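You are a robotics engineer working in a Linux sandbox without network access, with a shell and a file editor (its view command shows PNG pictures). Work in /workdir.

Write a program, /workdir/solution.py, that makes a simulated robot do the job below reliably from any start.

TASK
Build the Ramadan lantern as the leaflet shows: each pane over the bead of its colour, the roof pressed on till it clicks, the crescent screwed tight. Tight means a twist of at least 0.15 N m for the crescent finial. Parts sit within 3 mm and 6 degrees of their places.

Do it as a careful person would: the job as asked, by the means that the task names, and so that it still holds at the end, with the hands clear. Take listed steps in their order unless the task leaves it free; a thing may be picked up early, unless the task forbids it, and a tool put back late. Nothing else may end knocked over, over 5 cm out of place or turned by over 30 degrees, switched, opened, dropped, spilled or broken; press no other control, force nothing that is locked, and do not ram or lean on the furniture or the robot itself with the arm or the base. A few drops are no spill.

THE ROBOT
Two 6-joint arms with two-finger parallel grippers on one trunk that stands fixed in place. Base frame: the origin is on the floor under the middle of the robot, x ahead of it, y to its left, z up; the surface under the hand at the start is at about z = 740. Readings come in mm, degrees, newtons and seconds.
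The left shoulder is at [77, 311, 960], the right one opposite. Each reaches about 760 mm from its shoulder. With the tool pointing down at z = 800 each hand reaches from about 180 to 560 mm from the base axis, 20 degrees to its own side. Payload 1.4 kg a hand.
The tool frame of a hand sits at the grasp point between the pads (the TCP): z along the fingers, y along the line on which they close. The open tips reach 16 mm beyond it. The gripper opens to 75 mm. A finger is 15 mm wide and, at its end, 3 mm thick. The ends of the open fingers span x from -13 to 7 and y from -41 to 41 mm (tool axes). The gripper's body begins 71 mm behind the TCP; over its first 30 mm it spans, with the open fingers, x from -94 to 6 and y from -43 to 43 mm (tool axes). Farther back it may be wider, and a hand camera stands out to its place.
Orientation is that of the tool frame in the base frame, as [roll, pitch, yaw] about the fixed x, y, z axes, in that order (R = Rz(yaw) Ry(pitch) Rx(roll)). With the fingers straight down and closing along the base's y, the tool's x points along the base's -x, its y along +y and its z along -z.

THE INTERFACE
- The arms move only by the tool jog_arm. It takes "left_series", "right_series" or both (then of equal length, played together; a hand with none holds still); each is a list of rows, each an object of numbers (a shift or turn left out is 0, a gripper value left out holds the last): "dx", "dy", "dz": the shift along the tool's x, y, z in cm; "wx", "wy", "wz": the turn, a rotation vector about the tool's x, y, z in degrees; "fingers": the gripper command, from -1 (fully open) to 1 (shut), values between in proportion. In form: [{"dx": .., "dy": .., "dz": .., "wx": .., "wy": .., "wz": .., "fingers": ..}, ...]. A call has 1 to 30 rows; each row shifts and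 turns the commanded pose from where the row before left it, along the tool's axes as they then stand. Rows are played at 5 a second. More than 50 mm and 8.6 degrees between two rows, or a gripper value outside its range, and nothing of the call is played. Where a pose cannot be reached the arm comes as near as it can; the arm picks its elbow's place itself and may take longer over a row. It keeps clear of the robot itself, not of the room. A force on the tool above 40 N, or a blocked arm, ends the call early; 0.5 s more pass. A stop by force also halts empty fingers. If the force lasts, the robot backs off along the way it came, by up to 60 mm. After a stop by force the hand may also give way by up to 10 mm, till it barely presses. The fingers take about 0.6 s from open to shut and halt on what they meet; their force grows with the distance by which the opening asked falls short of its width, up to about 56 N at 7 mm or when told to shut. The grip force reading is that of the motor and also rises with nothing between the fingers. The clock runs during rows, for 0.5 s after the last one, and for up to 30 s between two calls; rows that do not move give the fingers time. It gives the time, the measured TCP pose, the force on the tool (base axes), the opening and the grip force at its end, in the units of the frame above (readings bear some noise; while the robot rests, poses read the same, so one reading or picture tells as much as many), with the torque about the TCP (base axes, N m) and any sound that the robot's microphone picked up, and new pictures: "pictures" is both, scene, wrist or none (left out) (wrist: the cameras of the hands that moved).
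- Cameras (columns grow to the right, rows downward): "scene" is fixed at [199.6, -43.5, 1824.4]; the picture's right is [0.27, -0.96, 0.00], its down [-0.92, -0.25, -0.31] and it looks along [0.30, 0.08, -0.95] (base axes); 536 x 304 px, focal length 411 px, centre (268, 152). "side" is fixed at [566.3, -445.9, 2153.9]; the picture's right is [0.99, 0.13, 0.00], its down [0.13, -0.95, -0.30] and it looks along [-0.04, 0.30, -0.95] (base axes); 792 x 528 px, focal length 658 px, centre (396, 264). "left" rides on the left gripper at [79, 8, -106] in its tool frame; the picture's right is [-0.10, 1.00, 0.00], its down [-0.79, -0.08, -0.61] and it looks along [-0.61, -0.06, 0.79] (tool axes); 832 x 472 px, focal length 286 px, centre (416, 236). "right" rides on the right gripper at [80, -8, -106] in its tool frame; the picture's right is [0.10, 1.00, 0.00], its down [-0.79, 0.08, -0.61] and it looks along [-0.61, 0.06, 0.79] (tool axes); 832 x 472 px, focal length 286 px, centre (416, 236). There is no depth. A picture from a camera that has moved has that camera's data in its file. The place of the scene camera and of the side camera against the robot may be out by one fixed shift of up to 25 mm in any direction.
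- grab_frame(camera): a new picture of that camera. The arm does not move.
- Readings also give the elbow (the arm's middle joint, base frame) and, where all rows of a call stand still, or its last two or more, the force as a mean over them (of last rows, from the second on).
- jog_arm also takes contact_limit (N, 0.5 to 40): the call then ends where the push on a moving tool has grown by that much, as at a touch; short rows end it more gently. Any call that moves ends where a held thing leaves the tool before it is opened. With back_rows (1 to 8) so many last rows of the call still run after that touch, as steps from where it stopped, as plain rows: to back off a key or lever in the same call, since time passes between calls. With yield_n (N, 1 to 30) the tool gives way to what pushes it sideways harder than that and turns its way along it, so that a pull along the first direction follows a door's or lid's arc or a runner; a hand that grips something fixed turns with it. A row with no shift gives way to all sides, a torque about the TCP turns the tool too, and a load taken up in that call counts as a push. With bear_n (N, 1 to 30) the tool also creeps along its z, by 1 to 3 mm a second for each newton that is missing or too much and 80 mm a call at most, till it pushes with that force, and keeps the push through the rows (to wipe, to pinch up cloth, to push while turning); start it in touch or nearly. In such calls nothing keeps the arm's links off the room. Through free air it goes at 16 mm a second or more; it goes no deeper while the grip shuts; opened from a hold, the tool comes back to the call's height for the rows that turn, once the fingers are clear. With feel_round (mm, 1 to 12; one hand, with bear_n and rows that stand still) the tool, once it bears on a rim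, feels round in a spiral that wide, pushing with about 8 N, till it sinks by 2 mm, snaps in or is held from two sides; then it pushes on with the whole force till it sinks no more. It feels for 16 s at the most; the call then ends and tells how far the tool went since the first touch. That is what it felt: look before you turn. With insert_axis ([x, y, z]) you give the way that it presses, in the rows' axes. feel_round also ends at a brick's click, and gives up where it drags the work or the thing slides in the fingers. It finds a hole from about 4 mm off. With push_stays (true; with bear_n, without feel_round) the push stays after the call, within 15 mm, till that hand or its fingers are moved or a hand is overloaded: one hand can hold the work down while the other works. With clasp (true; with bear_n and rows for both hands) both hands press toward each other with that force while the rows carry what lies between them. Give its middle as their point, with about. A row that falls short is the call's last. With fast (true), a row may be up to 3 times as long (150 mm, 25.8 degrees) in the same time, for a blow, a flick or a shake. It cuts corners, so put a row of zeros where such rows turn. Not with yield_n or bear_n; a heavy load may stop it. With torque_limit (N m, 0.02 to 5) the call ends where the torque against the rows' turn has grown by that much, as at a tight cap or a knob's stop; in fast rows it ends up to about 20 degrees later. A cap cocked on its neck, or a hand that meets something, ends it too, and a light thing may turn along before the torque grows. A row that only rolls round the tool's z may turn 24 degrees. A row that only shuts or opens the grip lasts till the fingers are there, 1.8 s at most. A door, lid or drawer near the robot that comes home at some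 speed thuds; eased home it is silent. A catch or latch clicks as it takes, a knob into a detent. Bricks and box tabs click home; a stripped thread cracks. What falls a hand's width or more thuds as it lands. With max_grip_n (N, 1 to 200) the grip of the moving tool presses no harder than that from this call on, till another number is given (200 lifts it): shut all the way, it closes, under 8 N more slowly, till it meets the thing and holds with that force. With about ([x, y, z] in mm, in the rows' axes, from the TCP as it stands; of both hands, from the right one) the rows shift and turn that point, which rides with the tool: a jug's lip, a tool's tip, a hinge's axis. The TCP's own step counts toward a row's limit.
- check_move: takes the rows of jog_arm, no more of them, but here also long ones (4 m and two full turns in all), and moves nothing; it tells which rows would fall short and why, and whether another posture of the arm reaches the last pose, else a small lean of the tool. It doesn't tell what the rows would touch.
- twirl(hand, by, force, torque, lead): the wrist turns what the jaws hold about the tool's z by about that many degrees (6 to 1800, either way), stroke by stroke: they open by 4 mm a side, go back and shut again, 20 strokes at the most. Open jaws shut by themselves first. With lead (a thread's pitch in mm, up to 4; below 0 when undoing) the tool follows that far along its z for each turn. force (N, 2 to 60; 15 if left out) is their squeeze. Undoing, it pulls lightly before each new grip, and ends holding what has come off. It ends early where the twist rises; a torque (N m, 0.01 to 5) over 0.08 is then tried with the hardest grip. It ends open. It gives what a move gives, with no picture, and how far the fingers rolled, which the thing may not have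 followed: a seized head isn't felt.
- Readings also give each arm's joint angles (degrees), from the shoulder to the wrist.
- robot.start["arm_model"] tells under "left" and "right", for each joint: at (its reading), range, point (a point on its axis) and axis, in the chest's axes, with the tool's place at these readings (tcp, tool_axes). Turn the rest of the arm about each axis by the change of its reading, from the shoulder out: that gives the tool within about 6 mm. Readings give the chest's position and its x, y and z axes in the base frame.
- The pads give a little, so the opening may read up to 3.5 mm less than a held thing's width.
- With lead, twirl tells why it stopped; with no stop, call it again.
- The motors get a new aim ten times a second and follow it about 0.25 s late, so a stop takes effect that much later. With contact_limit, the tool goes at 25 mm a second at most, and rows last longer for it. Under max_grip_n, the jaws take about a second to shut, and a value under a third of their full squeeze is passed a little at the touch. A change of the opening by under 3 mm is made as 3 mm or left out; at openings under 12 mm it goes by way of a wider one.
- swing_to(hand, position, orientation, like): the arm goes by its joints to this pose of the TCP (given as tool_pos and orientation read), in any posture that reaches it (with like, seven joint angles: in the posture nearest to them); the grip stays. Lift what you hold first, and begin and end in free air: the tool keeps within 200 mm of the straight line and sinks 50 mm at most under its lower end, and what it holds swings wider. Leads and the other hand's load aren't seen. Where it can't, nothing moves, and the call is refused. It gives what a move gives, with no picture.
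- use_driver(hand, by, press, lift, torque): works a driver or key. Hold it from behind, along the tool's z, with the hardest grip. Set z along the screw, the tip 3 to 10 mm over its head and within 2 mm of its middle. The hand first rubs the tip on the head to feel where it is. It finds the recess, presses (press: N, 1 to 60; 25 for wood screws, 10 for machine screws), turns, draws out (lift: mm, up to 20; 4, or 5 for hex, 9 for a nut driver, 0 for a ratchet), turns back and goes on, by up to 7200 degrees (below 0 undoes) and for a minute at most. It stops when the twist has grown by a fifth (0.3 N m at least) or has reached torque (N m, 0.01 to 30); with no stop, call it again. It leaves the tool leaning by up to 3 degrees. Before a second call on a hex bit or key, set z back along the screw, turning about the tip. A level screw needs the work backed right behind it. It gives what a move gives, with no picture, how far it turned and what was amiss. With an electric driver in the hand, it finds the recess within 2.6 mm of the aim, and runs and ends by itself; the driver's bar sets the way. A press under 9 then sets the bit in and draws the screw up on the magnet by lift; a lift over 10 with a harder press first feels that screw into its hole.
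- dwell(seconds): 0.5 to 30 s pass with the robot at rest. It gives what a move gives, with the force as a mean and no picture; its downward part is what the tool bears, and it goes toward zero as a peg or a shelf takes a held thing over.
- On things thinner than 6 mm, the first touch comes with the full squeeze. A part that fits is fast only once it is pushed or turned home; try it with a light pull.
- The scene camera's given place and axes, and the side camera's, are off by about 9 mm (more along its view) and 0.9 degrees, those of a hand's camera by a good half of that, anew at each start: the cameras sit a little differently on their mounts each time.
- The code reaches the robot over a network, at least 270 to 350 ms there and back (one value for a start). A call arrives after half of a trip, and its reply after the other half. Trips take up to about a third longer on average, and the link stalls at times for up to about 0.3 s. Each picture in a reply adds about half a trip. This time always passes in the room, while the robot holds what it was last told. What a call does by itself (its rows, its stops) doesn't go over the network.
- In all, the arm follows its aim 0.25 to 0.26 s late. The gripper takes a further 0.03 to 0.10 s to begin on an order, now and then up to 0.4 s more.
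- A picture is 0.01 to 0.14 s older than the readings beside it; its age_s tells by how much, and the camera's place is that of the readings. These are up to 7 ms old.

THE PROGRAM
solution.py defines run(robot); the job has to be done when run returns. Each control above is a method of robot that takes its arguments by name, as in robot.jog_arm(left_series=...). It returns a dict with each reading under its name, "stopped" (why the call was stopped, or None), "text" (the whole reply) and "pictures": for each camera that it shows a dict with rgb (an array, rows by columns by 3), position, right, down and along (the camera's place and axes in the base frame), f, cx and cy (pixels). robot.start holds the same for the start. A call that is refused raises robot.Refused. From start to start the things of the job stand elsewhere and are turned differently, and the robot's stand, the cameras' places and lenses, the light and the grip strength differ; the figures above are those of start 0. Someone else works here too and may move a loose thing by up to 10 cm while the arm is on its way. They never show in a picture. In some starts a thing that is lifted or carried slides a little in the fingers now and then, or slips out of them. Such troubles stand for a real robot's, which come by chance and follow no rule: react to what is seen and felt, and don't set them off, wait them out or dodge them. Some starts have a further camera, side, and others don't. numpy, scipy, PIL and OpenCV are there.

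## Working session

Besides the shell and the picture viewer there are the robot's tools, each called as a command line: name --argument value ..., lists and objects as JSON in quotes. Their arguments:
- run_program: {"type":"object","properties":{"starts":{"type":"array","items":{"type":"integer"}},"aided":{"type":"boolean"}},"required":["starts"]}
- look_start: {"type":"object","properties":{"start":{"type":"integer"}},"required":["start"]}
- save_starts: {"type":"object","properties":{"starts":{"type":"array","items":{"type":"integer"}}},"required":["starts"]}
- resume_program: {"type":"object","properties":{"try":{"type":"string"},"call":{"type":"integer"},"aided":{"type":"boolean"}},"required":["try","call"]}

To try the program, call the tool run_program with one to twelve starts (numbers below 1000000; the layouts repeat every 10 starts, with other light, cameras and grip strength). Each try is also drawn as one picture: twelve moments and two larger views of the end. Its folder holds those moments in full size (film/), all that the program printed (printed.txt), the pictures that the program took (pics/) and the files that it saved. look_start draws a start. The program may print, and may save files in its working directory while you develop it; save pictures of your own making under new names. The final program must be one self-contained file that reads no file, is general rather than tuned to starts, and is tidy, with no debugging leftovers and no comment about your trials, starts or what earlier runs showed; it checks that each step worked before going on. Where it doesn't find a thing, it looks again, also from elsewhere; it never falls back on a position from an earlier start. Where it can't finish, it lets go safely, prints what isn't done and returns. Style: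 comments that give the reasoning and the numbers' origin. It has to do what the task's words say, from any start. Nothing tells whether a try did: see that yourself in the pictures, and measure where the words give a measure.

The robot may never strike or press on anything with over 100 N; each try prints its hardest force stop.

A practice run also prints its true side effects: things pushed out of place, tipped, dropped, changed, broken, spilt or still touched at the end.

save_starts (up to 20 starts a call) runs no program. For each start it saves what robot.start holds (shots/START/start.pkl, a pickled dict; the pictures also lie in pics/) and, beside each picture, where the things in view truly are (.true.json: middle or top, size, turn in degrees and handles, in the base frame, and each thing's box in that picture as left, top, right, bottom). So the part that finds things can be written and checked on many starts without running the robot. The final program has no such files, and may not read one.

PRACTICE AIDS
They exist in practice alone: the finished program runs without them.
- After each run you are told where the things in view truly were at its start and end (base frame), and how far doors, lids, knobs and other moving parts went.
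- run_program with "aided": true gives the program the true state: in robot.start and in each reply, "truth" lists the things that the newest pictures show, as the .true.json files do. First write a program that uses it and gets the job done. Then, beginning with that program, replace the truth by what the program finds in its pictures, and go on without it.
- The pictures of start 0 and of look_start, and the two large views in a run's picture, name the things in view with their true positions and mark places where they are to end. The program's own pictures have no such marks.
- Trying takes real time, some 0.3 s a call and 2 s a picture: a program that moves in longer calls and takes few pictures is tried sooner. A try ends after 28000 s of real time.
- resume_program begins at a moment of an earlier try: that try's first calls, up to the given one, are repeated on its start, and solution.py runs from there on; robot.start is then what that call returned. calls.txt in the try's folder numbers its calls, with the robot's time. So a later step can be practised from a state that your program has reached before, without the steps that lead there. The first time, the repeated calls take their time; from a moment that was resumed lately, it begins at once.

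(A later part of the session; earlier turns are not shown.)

run_program --starts '[410,411,412,413,414,415,416,417,418,419]'

```text
start 410: the program ran to its end; ended at 1238 s after 603 calls; force stops 0; side effects: none; picture: runs/047_start410/film.png
truly, at the start (base frame, mm): lantern frame middle [550.0, 26.0, 804.0], turned -114.0 degrees; tall wax candle middle [460.0, 317.0, 795.0], turned -82.0 degrees; red pane middle [524.0, 326.0, 803.0], turned -82.0 degrees; green pane middle [513.0, 402.0, 803.0], turned -82.0 degrees; blue pane middle [535.0, 251.0, 803.0], turned -82.0 degrees; red pane middle [585.0, 412.0, 803.0], turned -82.0 degrees; green pane middle [607.0, 262.0, 803.0], turned -82.0 degrees; blue pane middle [596.0, 337.0, 803.0], turned -82.0 degrees; copper dome middle [562.0, -397.0, 773.0], turned 117.0 degrees; lantern roof middle [512.0, -251.0, 808.0], turned -111.0 degrees; crescent finial middle [427.0, -448.0, 749.0], turned 22.0 degrees; roof board middle [493.0, -281.0, 746.0], turned -77.0 degrees; pane board middle [529.0, 327.0, 756.0], turned -82.0 degrees
truly, at the end (base frame, mm): lantern frame middle [318.0, 34.0, 804.0], turned -136.0 degrees; tall wax candle middle [317.0, 34.0, 807.0], turned -128.0 degrees; red pane middle [282.0, 72.0, 815.0], turned -136.0 degrees; green pane middle [267.0, 22.0, 815.0], turned -76.0 degrees; blue pane middle [303.0, -16.0, 815.0], turned 164.0 degrees; red pane middle [354.0, -3.0, 815.0], turned -136.0 degrees; green pane middle [368.0, 47.0, 815.0], turned -76.0 degrees; blue pane middle [332.0, 84.0, 815.0], turned 164.0 degrees; copper dome middle [318.0, 34.0, 937.0], turned 175.0 degrees; lantern roof middle [318.0, 34.0, 916.0], turned -77.0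 degrees; crescent finial middle [318.0, 34.0, 985.0], turned 142.0 degrees; roof board middle [494.0, -279.0, 746.0], turned -77.0 degrees; pane board middle [529.0, 327.0, 756.0], turned -82.0 degrees
bringing the frame near: the lantern is not where it was; trying again
finial: it would not go in; trying again
The lantern is built.

start 411: the program ran to its end; ended at 1013 s after 493 calls; force stops 0; side effects: none; picture: runs/047_start411/film.png
truly, at the start (base frame, mm): lantern frame middle [557.0, 27.0, 804.0], turned 81.0 degrees; tall wax candle middle [405.0, 374.0, 795.0], turned -91.0 degrees; red pane middle [470.0, 373.0, 803.0], turned -91.0 degrees; green pane middle [471.0, 449.0, 803.0], turned -91.0 degrees; blue pane middle [469.0, 297.0, 803.0], turned -91.0 degrees; red pane middle [544.0, 448.0, 803.0], turned -91.0 degrees; green pane middle [542.0, 296.0, 803.0], turned -91.0 degrees; blue pane middle [543.0, 372.0, 803.0], turned -91.0 degrees; copper dome middle [504.0, -382.0, 768.0], turned 42.0 degrees; lantern roof middle [492.0, -185.0, 808.0], turned -87.0 degrees; crescent finial middle [432.0, -379.0, 756.0], turned 8.0 degrees; pane board middle [475.0, 373.0, 756.0], turned -91.0 degrees; roof board middle [495.0, -237.0, 746.0], turned -87.0 degrees
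truly, at the end (base frame, mm): lantern frame middle [294.0, -7.0, 804.0], turned 89.0 degrees; tall wax candle middle [294.0, -7.0, 807.0], turned 180.0 degrees; red pane middle [242.0, -6.0, 815.0], turned -92.0 degrees; green pane middle [267.0, -51.0, 815.0], turned 149.0 degrees; blue pane middle [269.0, 39.0, 815.0], turned -151.0 degrees; red pane middle [346.0, -8.0, 815.0], turned -91.0 degrees; green pane middle [321.0, 37.0, 815.0], turned 149.0 degrees; blue pane middle [320.0, -52.0, 815.0], turned -152.0 degrees; copper dome middle [295.0, -6.0, 937.0], turned 116.0 degrees; lantern roof middle [294.0, -7.0, 916.0], turned -92.0 degrees; crescent finial middle [294.0, -7.0, 985.0], turned 138.0 degrees; pane board middle [475.0, 373.0, 756.0], turned -91.0 degrees; roof board middle [495.0, -237.0, 746.0], turned -87.0 degrees
The lantern is built.

start 412: the program ran to its end; ended at 1106 s after 499 calls; force stops 0; side effects: none; picture: runs/047_start412/film.png
truly, at the start (base frame, mm): lantern frame middle [526.0, -15.0, 804.0], turned 114.0 degrees; tall wax candle middle [459.0, 323.0, 795.0], turned -84.0 degrees; red pane middle [524.0, 330.0, 803.0], turned -84.0 degrees; green pane middle [516.0, 406.0, 803.0], turned -84.0 degrees; blue pane middle [531.0, 255.0, 803.0], turned -84.0 degrees; red pane middle [588.0, 413.0, 803.0], turned -84.0 degrees; green pane middle [604.0, 262.0, 803.0], turned -84.0 degrees; blue pane middle [596.0, 338.0, 803.0], turned -84.0 degrees; copper dome middle [436.0, -422.0, 768.0], turned -24.0 degrees; lantern roof middle [486.0, -247.0, 808.0], turned 139.0 degrees; crescent finial middle [510.0, -383.0, 761.0], turned -16.0 degrees; pane board middle [529.0, 331.0, 756.0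], turned -84.0 degrees; roof board middle [535.0, -300.0, 746.0], turned -90.0 degrees
truly, at the end (base frame, mm): lantern frame middle [322.0, -5.0, 804.0], turned 98.0 degrees; tall wax candle middle [322.0, -5.0, 807.0], turned -74.0 degrees; red pane middle [271.0, -12.0, 815.0], turned -81.0 degrees; green pane middle [302.0, -53.0, 815.0], turned 158.0 degrees; blue pane middle [290.0, 36.0, 815.0], turned -142.0 degrees; red pane middle [374.0, 2.0, 815.0], turned -82.0 degrees; green pane middle [341.0, 43.0, 815.0], turned 159.0 degrees; blue pane middle [354.0, -46.0, 815.0], turned -142.0 degrees; copper dome middle [322.0, -5.0, 937.0], turned 93.0 degrees; lantern roof middle [322.0, -5.0, 916.0], turned 158.0 degrees; crescent finial middle [322.0, -5.0, 985.0], turned 72.0 degrees; pane board middle [528.0, 331.0, 756.0], turned -84.0 degrees; roof board middle [535.0, -300.0, 746.0], turned -90.0 degrees
The lantern is built.

start 413: the program ran to its end; ended at 1049 s after 469 calls; force stops 0; side effects: none; picture: runs/047_start413/film.png
truly, at the start (base frame, mm): lantern frame middle [564.0, -31.0, 804.0], turned -11.0 degrees; tall wax candle middle [406.0, 275.0, 795.0], turned -80.0 degrees; red pane middle [470.0, 286.0, 803.0], turned -80.0 degrees; green pane middle [457.0, 361.0, 803.0], turned -80.0 degrees; blue pane middle [483.0, 212.0, 803.0], turned -80.0 degrees; red pane middle [529.0, 374.0, 803.0], turned -80.0 degrees; green pane middle [555.0, 224.0, 803.0], turned -80.0 degrees; blue pane middle [542.0, 299.0, 803.0], turned -80.0 degrees; copper dome middle [515.0, -321.0, 773.0], turned -173.0 degrees; lantern roof middle [401.0, -477.0, 803.0], turned -64.0 degrees; crescent finial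 middle [378.0, -323.0, 753.0], turned 56.0 degrees; pane board middle [475.0, 287.0, 756.0], turned -80.0 degrees; roof board middle [485.0, -346.0, 746.0], turned -84.0 degrees
truly, at the end (base frame, mm): lantern frame middle [316.0, 29.0, 804.0], turned -18.0 degrees; tall wax candle middle [316.0, 29.0, 807.0], turned -113.0 degrees; red pane middle [300.0, -20.0, 815.0], turned 162.0 degrees; green pane middle [282.0, 68.0, 815.0], turned -138.0 degrees; blue pane middle [265.0, 19.0, 815.0], turned -78.0 degrees; red pane middle [332.0, 78.0, 815.0], turned 162.0 degrees; green pane middle [351.0, -9.0, 815.0], turned -138.0 degrees; blue pane middle [367.0, 40.0, 815.0], turned -78.0 degrees; copper dome middle [317.0, 29.0, 937.0], turned -132.0 degrees; lantern roof middle [316.0, 29.0, 916.0], turned 42.0 degrees; crescent finial middle [316.0, 29.0, 985.0], turned 115.0 degrees; pane board middle [475.0, 287.0, 756.0], turned -80.0 degrees; roof board middle [485.0, -346.0, 746.0], turned -84.0 degrees
The lantern is built.

start 414: the program ran to its end; ended at 1060 s after 497 calls; force stops 0; side effects: none; picture: runs/047_start414/film.png
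truly, at the start (base frame, mm): lantern frame middle [516.0, -16.0, 804.0], turned 88.0 degrees; tall wax candle middle [412.0, 324.0, 795.0], turned -85.0 degrees; red pane middle [476.0, 330.0, 803.0], turned -85.0 degrees; green pane middle [470.0, 406.0, 803.0], turned -85.0 degrees; blue pane middle [483.0, 254.0, 803.0], turned -85.0 degrees; red pane middle [542.0, 412.0, 803.0], turned -85.0 degrees; green pane middle [556.0, 261.0, 803.0], turned -85.0 degrees; blue pane middle [549.0, 337.0, 803.0], turned -85.0 degrees; copper dome middle [518.0, -421.0, 773.0], turned -132.0 degrees; lantern roof middle [396.0, -270.0, 808.0], turned -59.0 degrees; crescent finial middle [384.0, -438.0, 749.0], turned -109.0 degrees; pane board middle [481.0, 331.0, 756.0], turned -85.0 degrees; roof board middle [485.0, -300.0, 746.0], turned -90.0 degrees
truly, at the end (base frame, mm): lantern frame middle [318.0, 9.0, 804.0], turned 99.0 degrees; tall wax candle middle [318.0, 10.0, 807.0], turned -151.0 degrees; red pane middle [266.0, 2.0, 815.0], turned -81.0 degrees; green pane middle [298.0, -40.0, 815.0], turned 158.0 degrees; blue pane middle [285.0, 50.0, 815.0], turned -142.0 degrees; red pane middle [369.0, 17.0, 815.0], turned -81.0 degrees; green pane middle [336.0, 58.0, 815.0], turned 158.0 degrees; blue pane middle [350.0, -32.0, 815.0], turned -142.0 degrees; copper dome middle [318.0, 9.0, 937.0], turned -65.0 degrees; lantern roof middle [318.0, 9.0, 916.0], turned -22.0 degrees; crescent finial middle [318.0, 9.0, 985.0], turned 171.0 degrees; pane board middle [481.0, 331.0, 756.0], turned -85.0 degrees; roof board middle [485.0, -300.0, 746.0], turned -90.0 degrees
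roof: stopped in row 6 (right hand): the held thing left the tool; the commanded pose is now the measured one; trying again
The lantern is built.

start 415: the program ran to its end; ended at 1106 s after 516 calls; force stops 0; side effects: none; picture: runs/047_start415/film.png
truly, at the start (base frame, mm): lantern frame middle [521.0, -134.0, 804.0], turned -140.0 degrees; tall wax candle middle [452.0, 175.0, 795.0], turned -91.0 degrees; red pane middle [517.0, 174.0, 803.0], turned -91.0 degrees; green pane middle [518.0, 250.0, 803.0], turned -91.0 degrees; blue pane middle [516.0, 98.0, 803.0], turned -91.0 degrees; red pane middle [591.0, 249.0, 803.0], turned -91.0 degrees; green pane middle [589.0, 97.0, 803.0], turned -91.0 degrees; blue pane middle [590.0, 173.0, 803.0], turned -91.0 degrees; copper dome middle [596.0, -596.0, 768.0], turned 47.0 degrees; lantern roof middle [465.0, -392.0, 808.0], turned 127.0 degrees; crescent finial middle [426.0, -553.0, 749.0], turned -10.0 degrees; roof board middle [535.0, -450.0, 746.0], turned -90.0 degrees; pane board middle [522.0, 174.0, 756.0], turned -91.0 degrees
truly, at the end (base frame, mm): lantern frame middle [320.0, 13.0, 804.0], turned -142.0 degrees; tall wax candle middle [320.0, 14.0, 807.0], turned -143.0 degrees; red pane middle [287.0, 55.0, 815.0], turned -142.0 degrees; green pane middle [269.0, 7.0, 815.0], turned -82.0 degrees; blue pane middle [300.0, -34.0, 815.0], turned 157.0 degrees; red pane middle [352.0, -28.0, 815.0], turned -142.0 degrees; green pane middle [371.0, 21.0, 815.0], turned -82.0 degrees; blue pane middle [340.0, 62.0, 815.0], turned 158.0 degrees; copper dome middle [320.0, 14.0, 937.0], turned 146.0 degrees; lantern roof middle [320.0, 13.0, 916.0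], turned 157.0 degrees; crescent finial middle [320.0, 13.0, 985.0], turned 136.0 degrees; roof board middle [535.0, -449.0, 746.0], turned -90.0 degrees; pane board middle [522.0, 174.0, 756.0], turned -91.0 degrees
roof: stopped in row 6 (right hand): the held thing left the tool; the commanded pose is now the measured one; trying again
The lantern is built.

start 416: the program ran to its end; ended at 1031 s after 479 calls; force stops 0; side effects: none; picture: runs/047_start416/film.png
truly, at the start (base frame, mm): lantern frame middle [557.0, 13.0, 804.0], turned -72.0 degrees; tall wax candle middle [408.0, 305.0, 795.0], turned -94.0 degrees; red pane middle [473.0, 300.0, 803.0], turned -94.0 degrees; green pane middle [479.0, 376.0, 803.0], turned -94.0 degrees; blue pane middle [467.0, 224.0, 803.0], turned -94.0 degrees; red pane middle [552.0, 370.0, 803.0], turned -94.0 degrees; green pane middle [540.0, 218.0, 803.0], turned -94.0 degrees; blue pane middle [546.0, 294.0, 803.0], turned -94.0 degrees; copper dome middle [530.0, -418.0, 773.0], turned -118.0 degrees; lantern roof middle [393.0, -300.0, 807.0], turned -121.0 degrees; crescent finial middle [415.0, -485.0, 753.0], turned -129.0 degrees; roof board middle [489.0, -359.0, 746.0], turned -97.0 degrees; pane board middle [478.0, 299.0, 756.0], turned -94.0 degrees
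truly, at the end (base frame, mm): lantern frame middle [314.0, 30.0, 804.0], turned -78.0 degrees; tall wax candle middle [314.0, 30.0, 807.0], turned -127.0 degrees; red pane middle [264.0, 20.0, 815.0], turned -78.0 degrees; green pane middle [299.0, -19.0, 815.0], turned 162.0 degrees; blue pane middle [280.0, 69.0, 815.0], turned -138.0 degrees; red pane middle [366.0, 41.0, 815.0], turned -78.0 degrees; green pane middle [330.0, 80.0, 815.0], turned 162.0 degrees; blue pane middle [349.0, -8.0, 815.0], turned -138.0 degrees; copper dome middle [315.0, 30.0, 937.0], turned -34.0 degrees; lantern roof middle [314.0, 30.0, 916.0], turned -78.0 degrees; crescent finial middle [314.0, 30.0, 985.0], turned 34.0 degrees; pane board middle [478.0, 300.0, 756.0], turned -94.0 degrees; roof board middle [491.0, -355.0, 746.0], turned -97.0 degrees
The lantern is built.

start 417: the program ran to its end; ended at 1240 s after 594 calls; force stops 0; side effects: none; picture: runs/047_start417/film.png
truly, at the start (base frame, mm): lantern frame middle [420.0, -155.0, 804.0], turned 116.0 degrees; tall wax candle middle [412.0, 203.0, 795.0], turned -86.0 degrees; red pane middle [477.0, 208.0, 803.0], turned -86.0 degrees; green pane middle [472.0, 284.0, 803.0], turned -86.0 degrees; blue pane middle [483.0, 132.0, 803.0], turned -86.0 degrees; red pane middle [545.0, 289.0, 803.0], turned -86.0 degrees; green pane middle [555.0, 137.0, 803.0], turned -86.0 degrees; blue pane middle [550.0, 213.0, 803.0], turned -86.0 degrees; copper dome middle [504.0, -575.0, 773.0], turned 171.0 degrees; lantern roof middle [505.0, -422.0, 808.0], turned -101.0 degrees; crescent finial middle [410.0, -515.0, 761.0], turned -166.0 degrees; pane board middle [482.0, 208.0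, 756.0], turned -86.0 degrees; roof board middle [496.0, -473.0, 746.0], turned -101.0 degrees
truly, at the end (base frame, mm): lantern frame middle [302.0, 0.0, 804.0], turned 101.0 degrees; tall wax candle middle [302.0, 0.0, 807.0], turned -120.0 degrees; red pane middle [251.0, -10.0, 815.0], turned -80.0 degrees; green pane middle [285.0, -49.0, 815.0], turned 161.0 degrees; blue pane middle [268.0, 40.0, 815.0], turned -140.0 degrees; red pane middle [353.0, 10.0, 815.0], turned -80.0 degrees; green pane middle [319.0, 49.0, 815.0], turned 160.0 degrees; blue pane middle [336.0, -39.0, 815.0], turned -139.0 degrees; copper dome middle [302.0, 1.0, 937.0], turned -121.0 degrees; lantern roof middle [302.0, 0.0, 916.0], turned -20.0 degrees; crescent finial middle [302.0, 0.0, 985.0], turned 148.0 degrees; roof board middle [496.0, -470.0, 746.0], turned -100.0 degrees; pane board middle [482.0, 208.0, 756.0], turned -86.0 degrees
finial: it would not go in; trying again
The lantern is built.

start 418: the program ran to its end; ended at 1033 s after 457 calls; force stops 0; side effects: none; picture: runs/047_start418/film.png
truly, at the start (base frame, mm): lantern frame middle [464.0, -145.0, 804.0], turned 147.0 degrees; tall wax candle middle [406.0, 188.0, 795.0], turned -85.0 degrees; red pane middle [471.0, 194.0, 803.0], turned -85.0 degrees; green pane middle [464.0, 269.0, 803.0], turned -85.0 degrees; blue pane middle [478.0, 118.0, 803.0], turned -85.0 degrees; red pane middle [537.0, 276.0, 803.0], turned -85.0 degrees; green pane middle [550.0, 124.0, 803.0], turned -85.0 degrees; blue pane middle [544.0, 200.0, 803.0], turned -85.0 degrees; copper dome middle [549.0, -572.0, 773.0], turned 25.0 degrees; lantern roof middle [436.0, -395.0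, 808.0], turned 145.0 degrees; crescent finial middle [576.0, -412.0, 753.0], turned -105.0 degrees; roof board middle [482.0, -452.0, 746.0], turned -95.0 degrees; pane board middle [476.0, 194.0, 756.0], turned -85.0 degrees
truly, at the end (base frame, mm): lantern frame middle [302.0, 5.0, 804.0], turned 157.0 degrees; tall wax candle middle [302.0, 6.0, 807.0], turned -109.0 degrees; red pane middle [282.0, -43.0, 815.0], turned 157.0 degrees; green pane middle [270.0, 47.0, 815.0], turned -143.0 degrees; blue pane middle [250.0, -1.0, 815.0], turned -83.0 degrees; red pane middle [321.0, 53.0, 815.0], turned 157.0 degrees; green pane middle [334.0, -36.0, 815.0], turned -143.0 degrees; blue pane middle [353.0, 12.0, 815.0], turned -83.0 degrees; copper dome middle [302.0, 6.0, 937.0], turned 106.0 degrees; lantern roof middle [302.0, 5.0, 916.0], turned -142.0 degrees; crescent finial middle [302.0, 5.0, 985.0], turned 172.0 degrees; roof board middle [481.0, -451.0, 746.0], turned -95.0 degrees; pane board middle [476.0, 194.0, 756.0], turned -85.0 degrees
The lantern is built.

start 419: the program ran to its end; ended at 1064 s after 477 calls; force stops 0; side effects: none; picture: runs/047_start419/film.png
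truly, at the start (base frame, mm): lantern frame middle [527.0, -68.0, 804.0], turned 47.0 degrees; tall wax candle middle [411.0, 290.0, 795.0], turned -81.0 degrees; red pane middle [476.0, 300.0, 803.0], turned -81.0 degrees; green pane middle [464.0, 375.0, 803.0], turned -81.0 degrees; blue pane middle [488.0, 225.0, 803.0], turned -81.0 degrees; red pane middle [536.0, 387.0, 803.0], turned -81.0 degrees; green pane middle [560.0, 237.0, 803.0], turned -81.0 degrees; blue pane middle [548.0, 312.0, 803.0], turned -81.0 degrees; copper dome middle [508.0, -488.0, 768.0], turned 89.0 degrees; lantern roof middle [517.0, -289.0, 808.0], turned -174.0 degrees; crescent finial middle [408.0, -404.0, 757.0], turned -56.0 degrees; roof board middle [501.0, -339.0, 746.0], turned -94.0 degrees; pane board middle [481.0, 301.0, 756.0], turned -81.0 degrees
truly, at the end (base frame, mm): lantern frame middle [310.0, 15.0, 804.0], turned 39.0 degrees; tall wax candle middle [310.0, 15.0, 807.0], turned -117.0 degrees; red pane middle [277.0, 55.0, 815.0], turned -141.0 degrees; green pane middle [259.0, 6.0, 815.0], turned -81.0 degrees; blue pane middle [292.0, -34.0, 815.0], turned 159.0 degrees; red pane middle [343.0, -26.0, 815.0], turned -141.0 degrees; green pane middle [362.0, 23.0, 815.0], turned -81.0 degrees; blue pane middle [329.0, 63.0, 815.0], turned 159.0 degrees; copper dome middle [311.0, 15.0, 937.0], turned -174.0 degrees; lantern roof middle [310.0, 15.0, 916.0], turned -141.0 degrees; crescent finial middle [310.0, 15.0, 985.0], turned 167.0 degrees; pane board middle [481.0, 301.0, 756.0], turned -81.0 degrees; roof board middle [502.0, -339.0, 746.0], turned -94.0 degrees
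The lantern is built.
```

```bash
cd /workdir/runs; ls 047_start410 047_start410/film; tail -5 047_start410/calls.txt; cat > /tmp/e.py <<'E'
from PIL import Image
import glob
ims=[]
for s in range(410,420):
    f=sorted(glob.glob('/workdir/runs/047_start%d/pics/*.png'%s))[-1]; im=Image.open(f).convert('RGB'); ims.append(im.resize((499,283))); print(f)
S=Image.new('RGB',(499*3,283*4))
for i,im in enumerate(ims): S.paste(im,(499*(i%3),283*(i//3)))
S.save('/workdir/pics/m.png')
E
python /tmp/e.py
```

```text
047_start410:
calls.txt
film
film.png
pics
printed.txt
solution.py

047_start410/film:
00_0s.png
01_40s.png
02_91s.png
03_135s.png
04_190s.png
05_298s.png
06_413s.png
07_632s.png
08_739s.png
09_864s.png
10_1078s.png
11_1238s.png
599 1228.0 s jog_arm
600 1230.6 s jog_arm
601 1231.8 s jog_arm
602 1233.8 s jog_arm
603 1237.6 s jog_arm
/workdir/runs/047_start410/pics/662_left.png
/workdir/runs/047_start411/pics/548_right.png
/workdir/runs/047_start412/pics/556_right.png
/workdir/runs/047_start413/pics/525_left.png
/workdir/runs/047_start414/pics/553_right.png
/workdir/runs/047_start415/pics/573_right.png
/workdir/runs/047_start416/pics/535_left.png
/workdir/runs/047_start417/pics/654_right.png
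/workdir/runs/047_start418/pics/512_right.png
/workdir/runs/047_start419/pics/533_right.png
```

View /workdir/runs/047_start414/film.png

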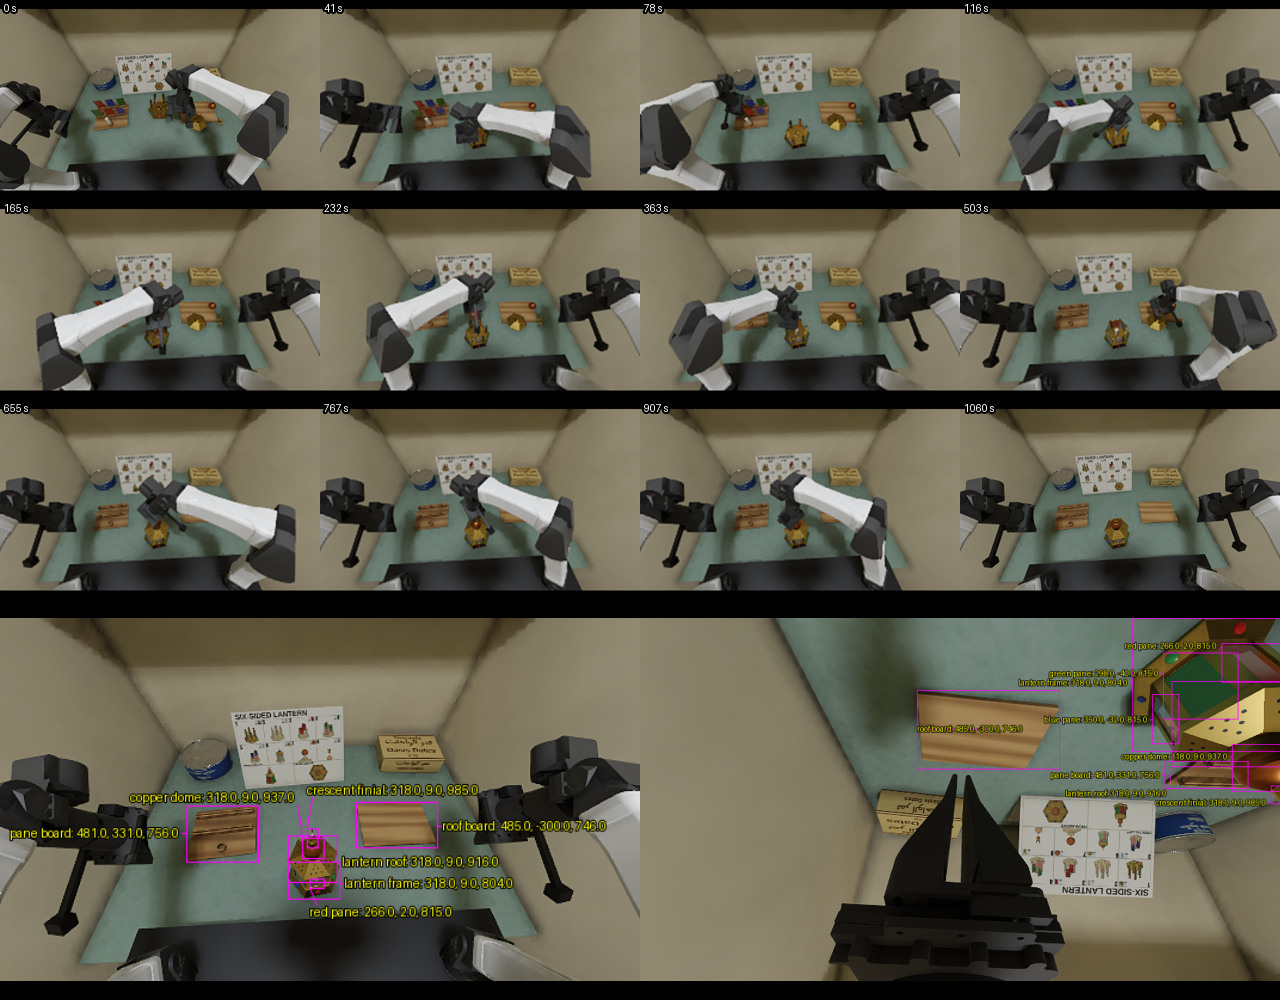

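View /workdir/pics/m.png

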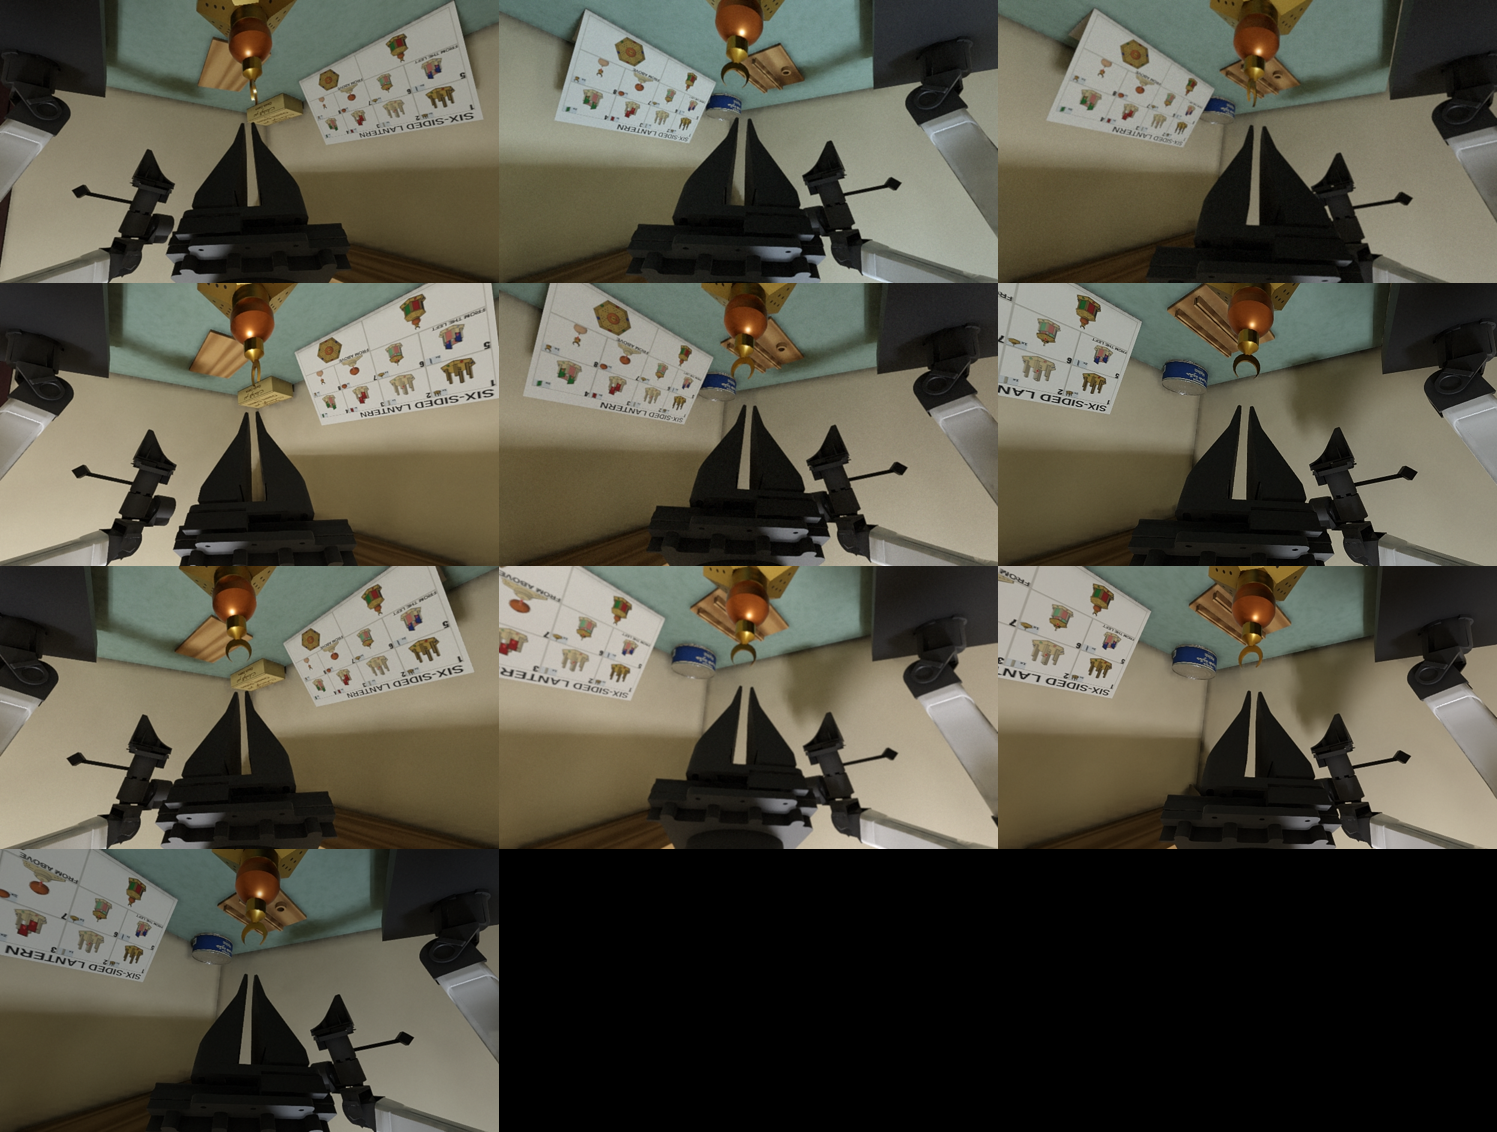

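```bash
cd /workdir/runs; ls 047_start410/pics | grep png | tr '\n' ' ' | cut -c1-3000; echo; ls 047_start417/pics | grep png | tail -70 | tr '\n' ' '; grep -h twists 04[0-3]_*/out.txt | awk '{print $NF}' | tr -d '])' | sort | head -8; cmp /workdir/solution.py 047_start410/solution.py && echo same
```

```text
000_left.png 000_right.png 000_scene.png 000_side.png 003_right.png 005_right.png 006_right.png 008_right.png 009_right.png 011_right.png 014_left.png 015_left.png 016_left.png 018_left.png 019_left.png 022_left.png 024_left.png 036_left.png 039_right.png 040_right.png 042_right.png 044_right.png 047_left.png 048_left.png 050_left.png 051_left.png 053_left.png 054_left.png 066_left.png 068_left.png 081_left.png 091_left.png 092_left.png 094_left.png 096_left.png 097_left.png 110_left.png 112_left.png 117_left.png 123_left.png 124_left.png 125_left.png 127_left.png 128_left.png 146_left.png 147_left.png 148_left.png 160_left.png 168_left.png 169_left.png 170_left.png 173_left.png 174_left.png 186_left.png 187_left.png 188_left.png 196_left.png 201_left.png 203_left.png 204_left.png 206_left.png 207_left.png 208_left.png 221_left.png 222_left.png 224_left.png 228_left.png 233_left.png 234_left.png 235_left.png 238_left.png 239_left.png 240_left.png 254_left.png 255_left.png 256_left.png 262_left.png 268_left.png 269_left.png 270_left.png 271_left.png 272_left.png 288_left.png 289_left.png 296_left.png 301_left.png 315_left.png 316_left.png 317_left.png 319_right.png 320_right.png 322_right.png 323_right.png 324_right.png 334_right.png 336_right.png 337_right.png 338_right.png 339_right.png 340_right.png 345_right.png 361_right.png 362_right.png 363_right.png 364_right.png 365_right.png 376_right.png 377_right.png 385_right.png 391_right.png 393_right.png 394_right.png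 396_right.png 397_right.png 421_right.png 422_right.png 423_right.png 424_right.png 431_right.png 432_right.png 444_right.png 445_right.png 453_right.png 454_right.png 463_right.png 464_right.png 465_right.png 475_right.png 476_right.png 487_right.png 488_right.png 496_right.png 497_right.png 508_right.png 509_right.png 520_right.png 521_right.png 531_right.png 535_right.png 536_right.png 537_right.png 538_right.png 539_right.png 540_right.png 547_right.png 548_right.png 557_right.png 561_right.png 564_left.png 565_left.png 566_left.png 567_left.png 568_left.png 569_left.png 570_left.png 571_left.png 662_left.png 

295_left.png 300_left.png 302_right.png 304_right.png 305_right.png 306_right.png 307_right.png 318_right.png 319_right.png 320_right.png 321_right.png 322_right.png 323_right.png 337_right.png 352_right.png 353_right.png 355_right.png 356_right.png 357_right.png 371_right.png 373_right.png 380_right.png 387_right.png 388_right.png 389_right.png 390_right.png 392_right.png 393_right.png 405_right.png 406_right.png 407_right.png 409_right.png 410_right.png 415_right.png 416_right.png 423_right.png 424_right.png 429_right.png 430_right.png 442_right.png 443_right.png 452_right.png 453_right.png 460_right.png 461_right.png 468_right.png 470_right.png 480_right.png 481_right.png 491_right.png 492_right.png 498_right.png 502_right.png 516_right.png 517_right.png 520_right.png 521_right.png 543_right.png 544_right.png 545_right.png 546_right.png 547_right.png 557_right.png 564_right.png 565_right.png 566_right.png 567_right.png 568_right.png 653_right.png 654_right.png 0.02
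0.02
0.02
0.03
0.03
0.03
0.04
0.04
same
```

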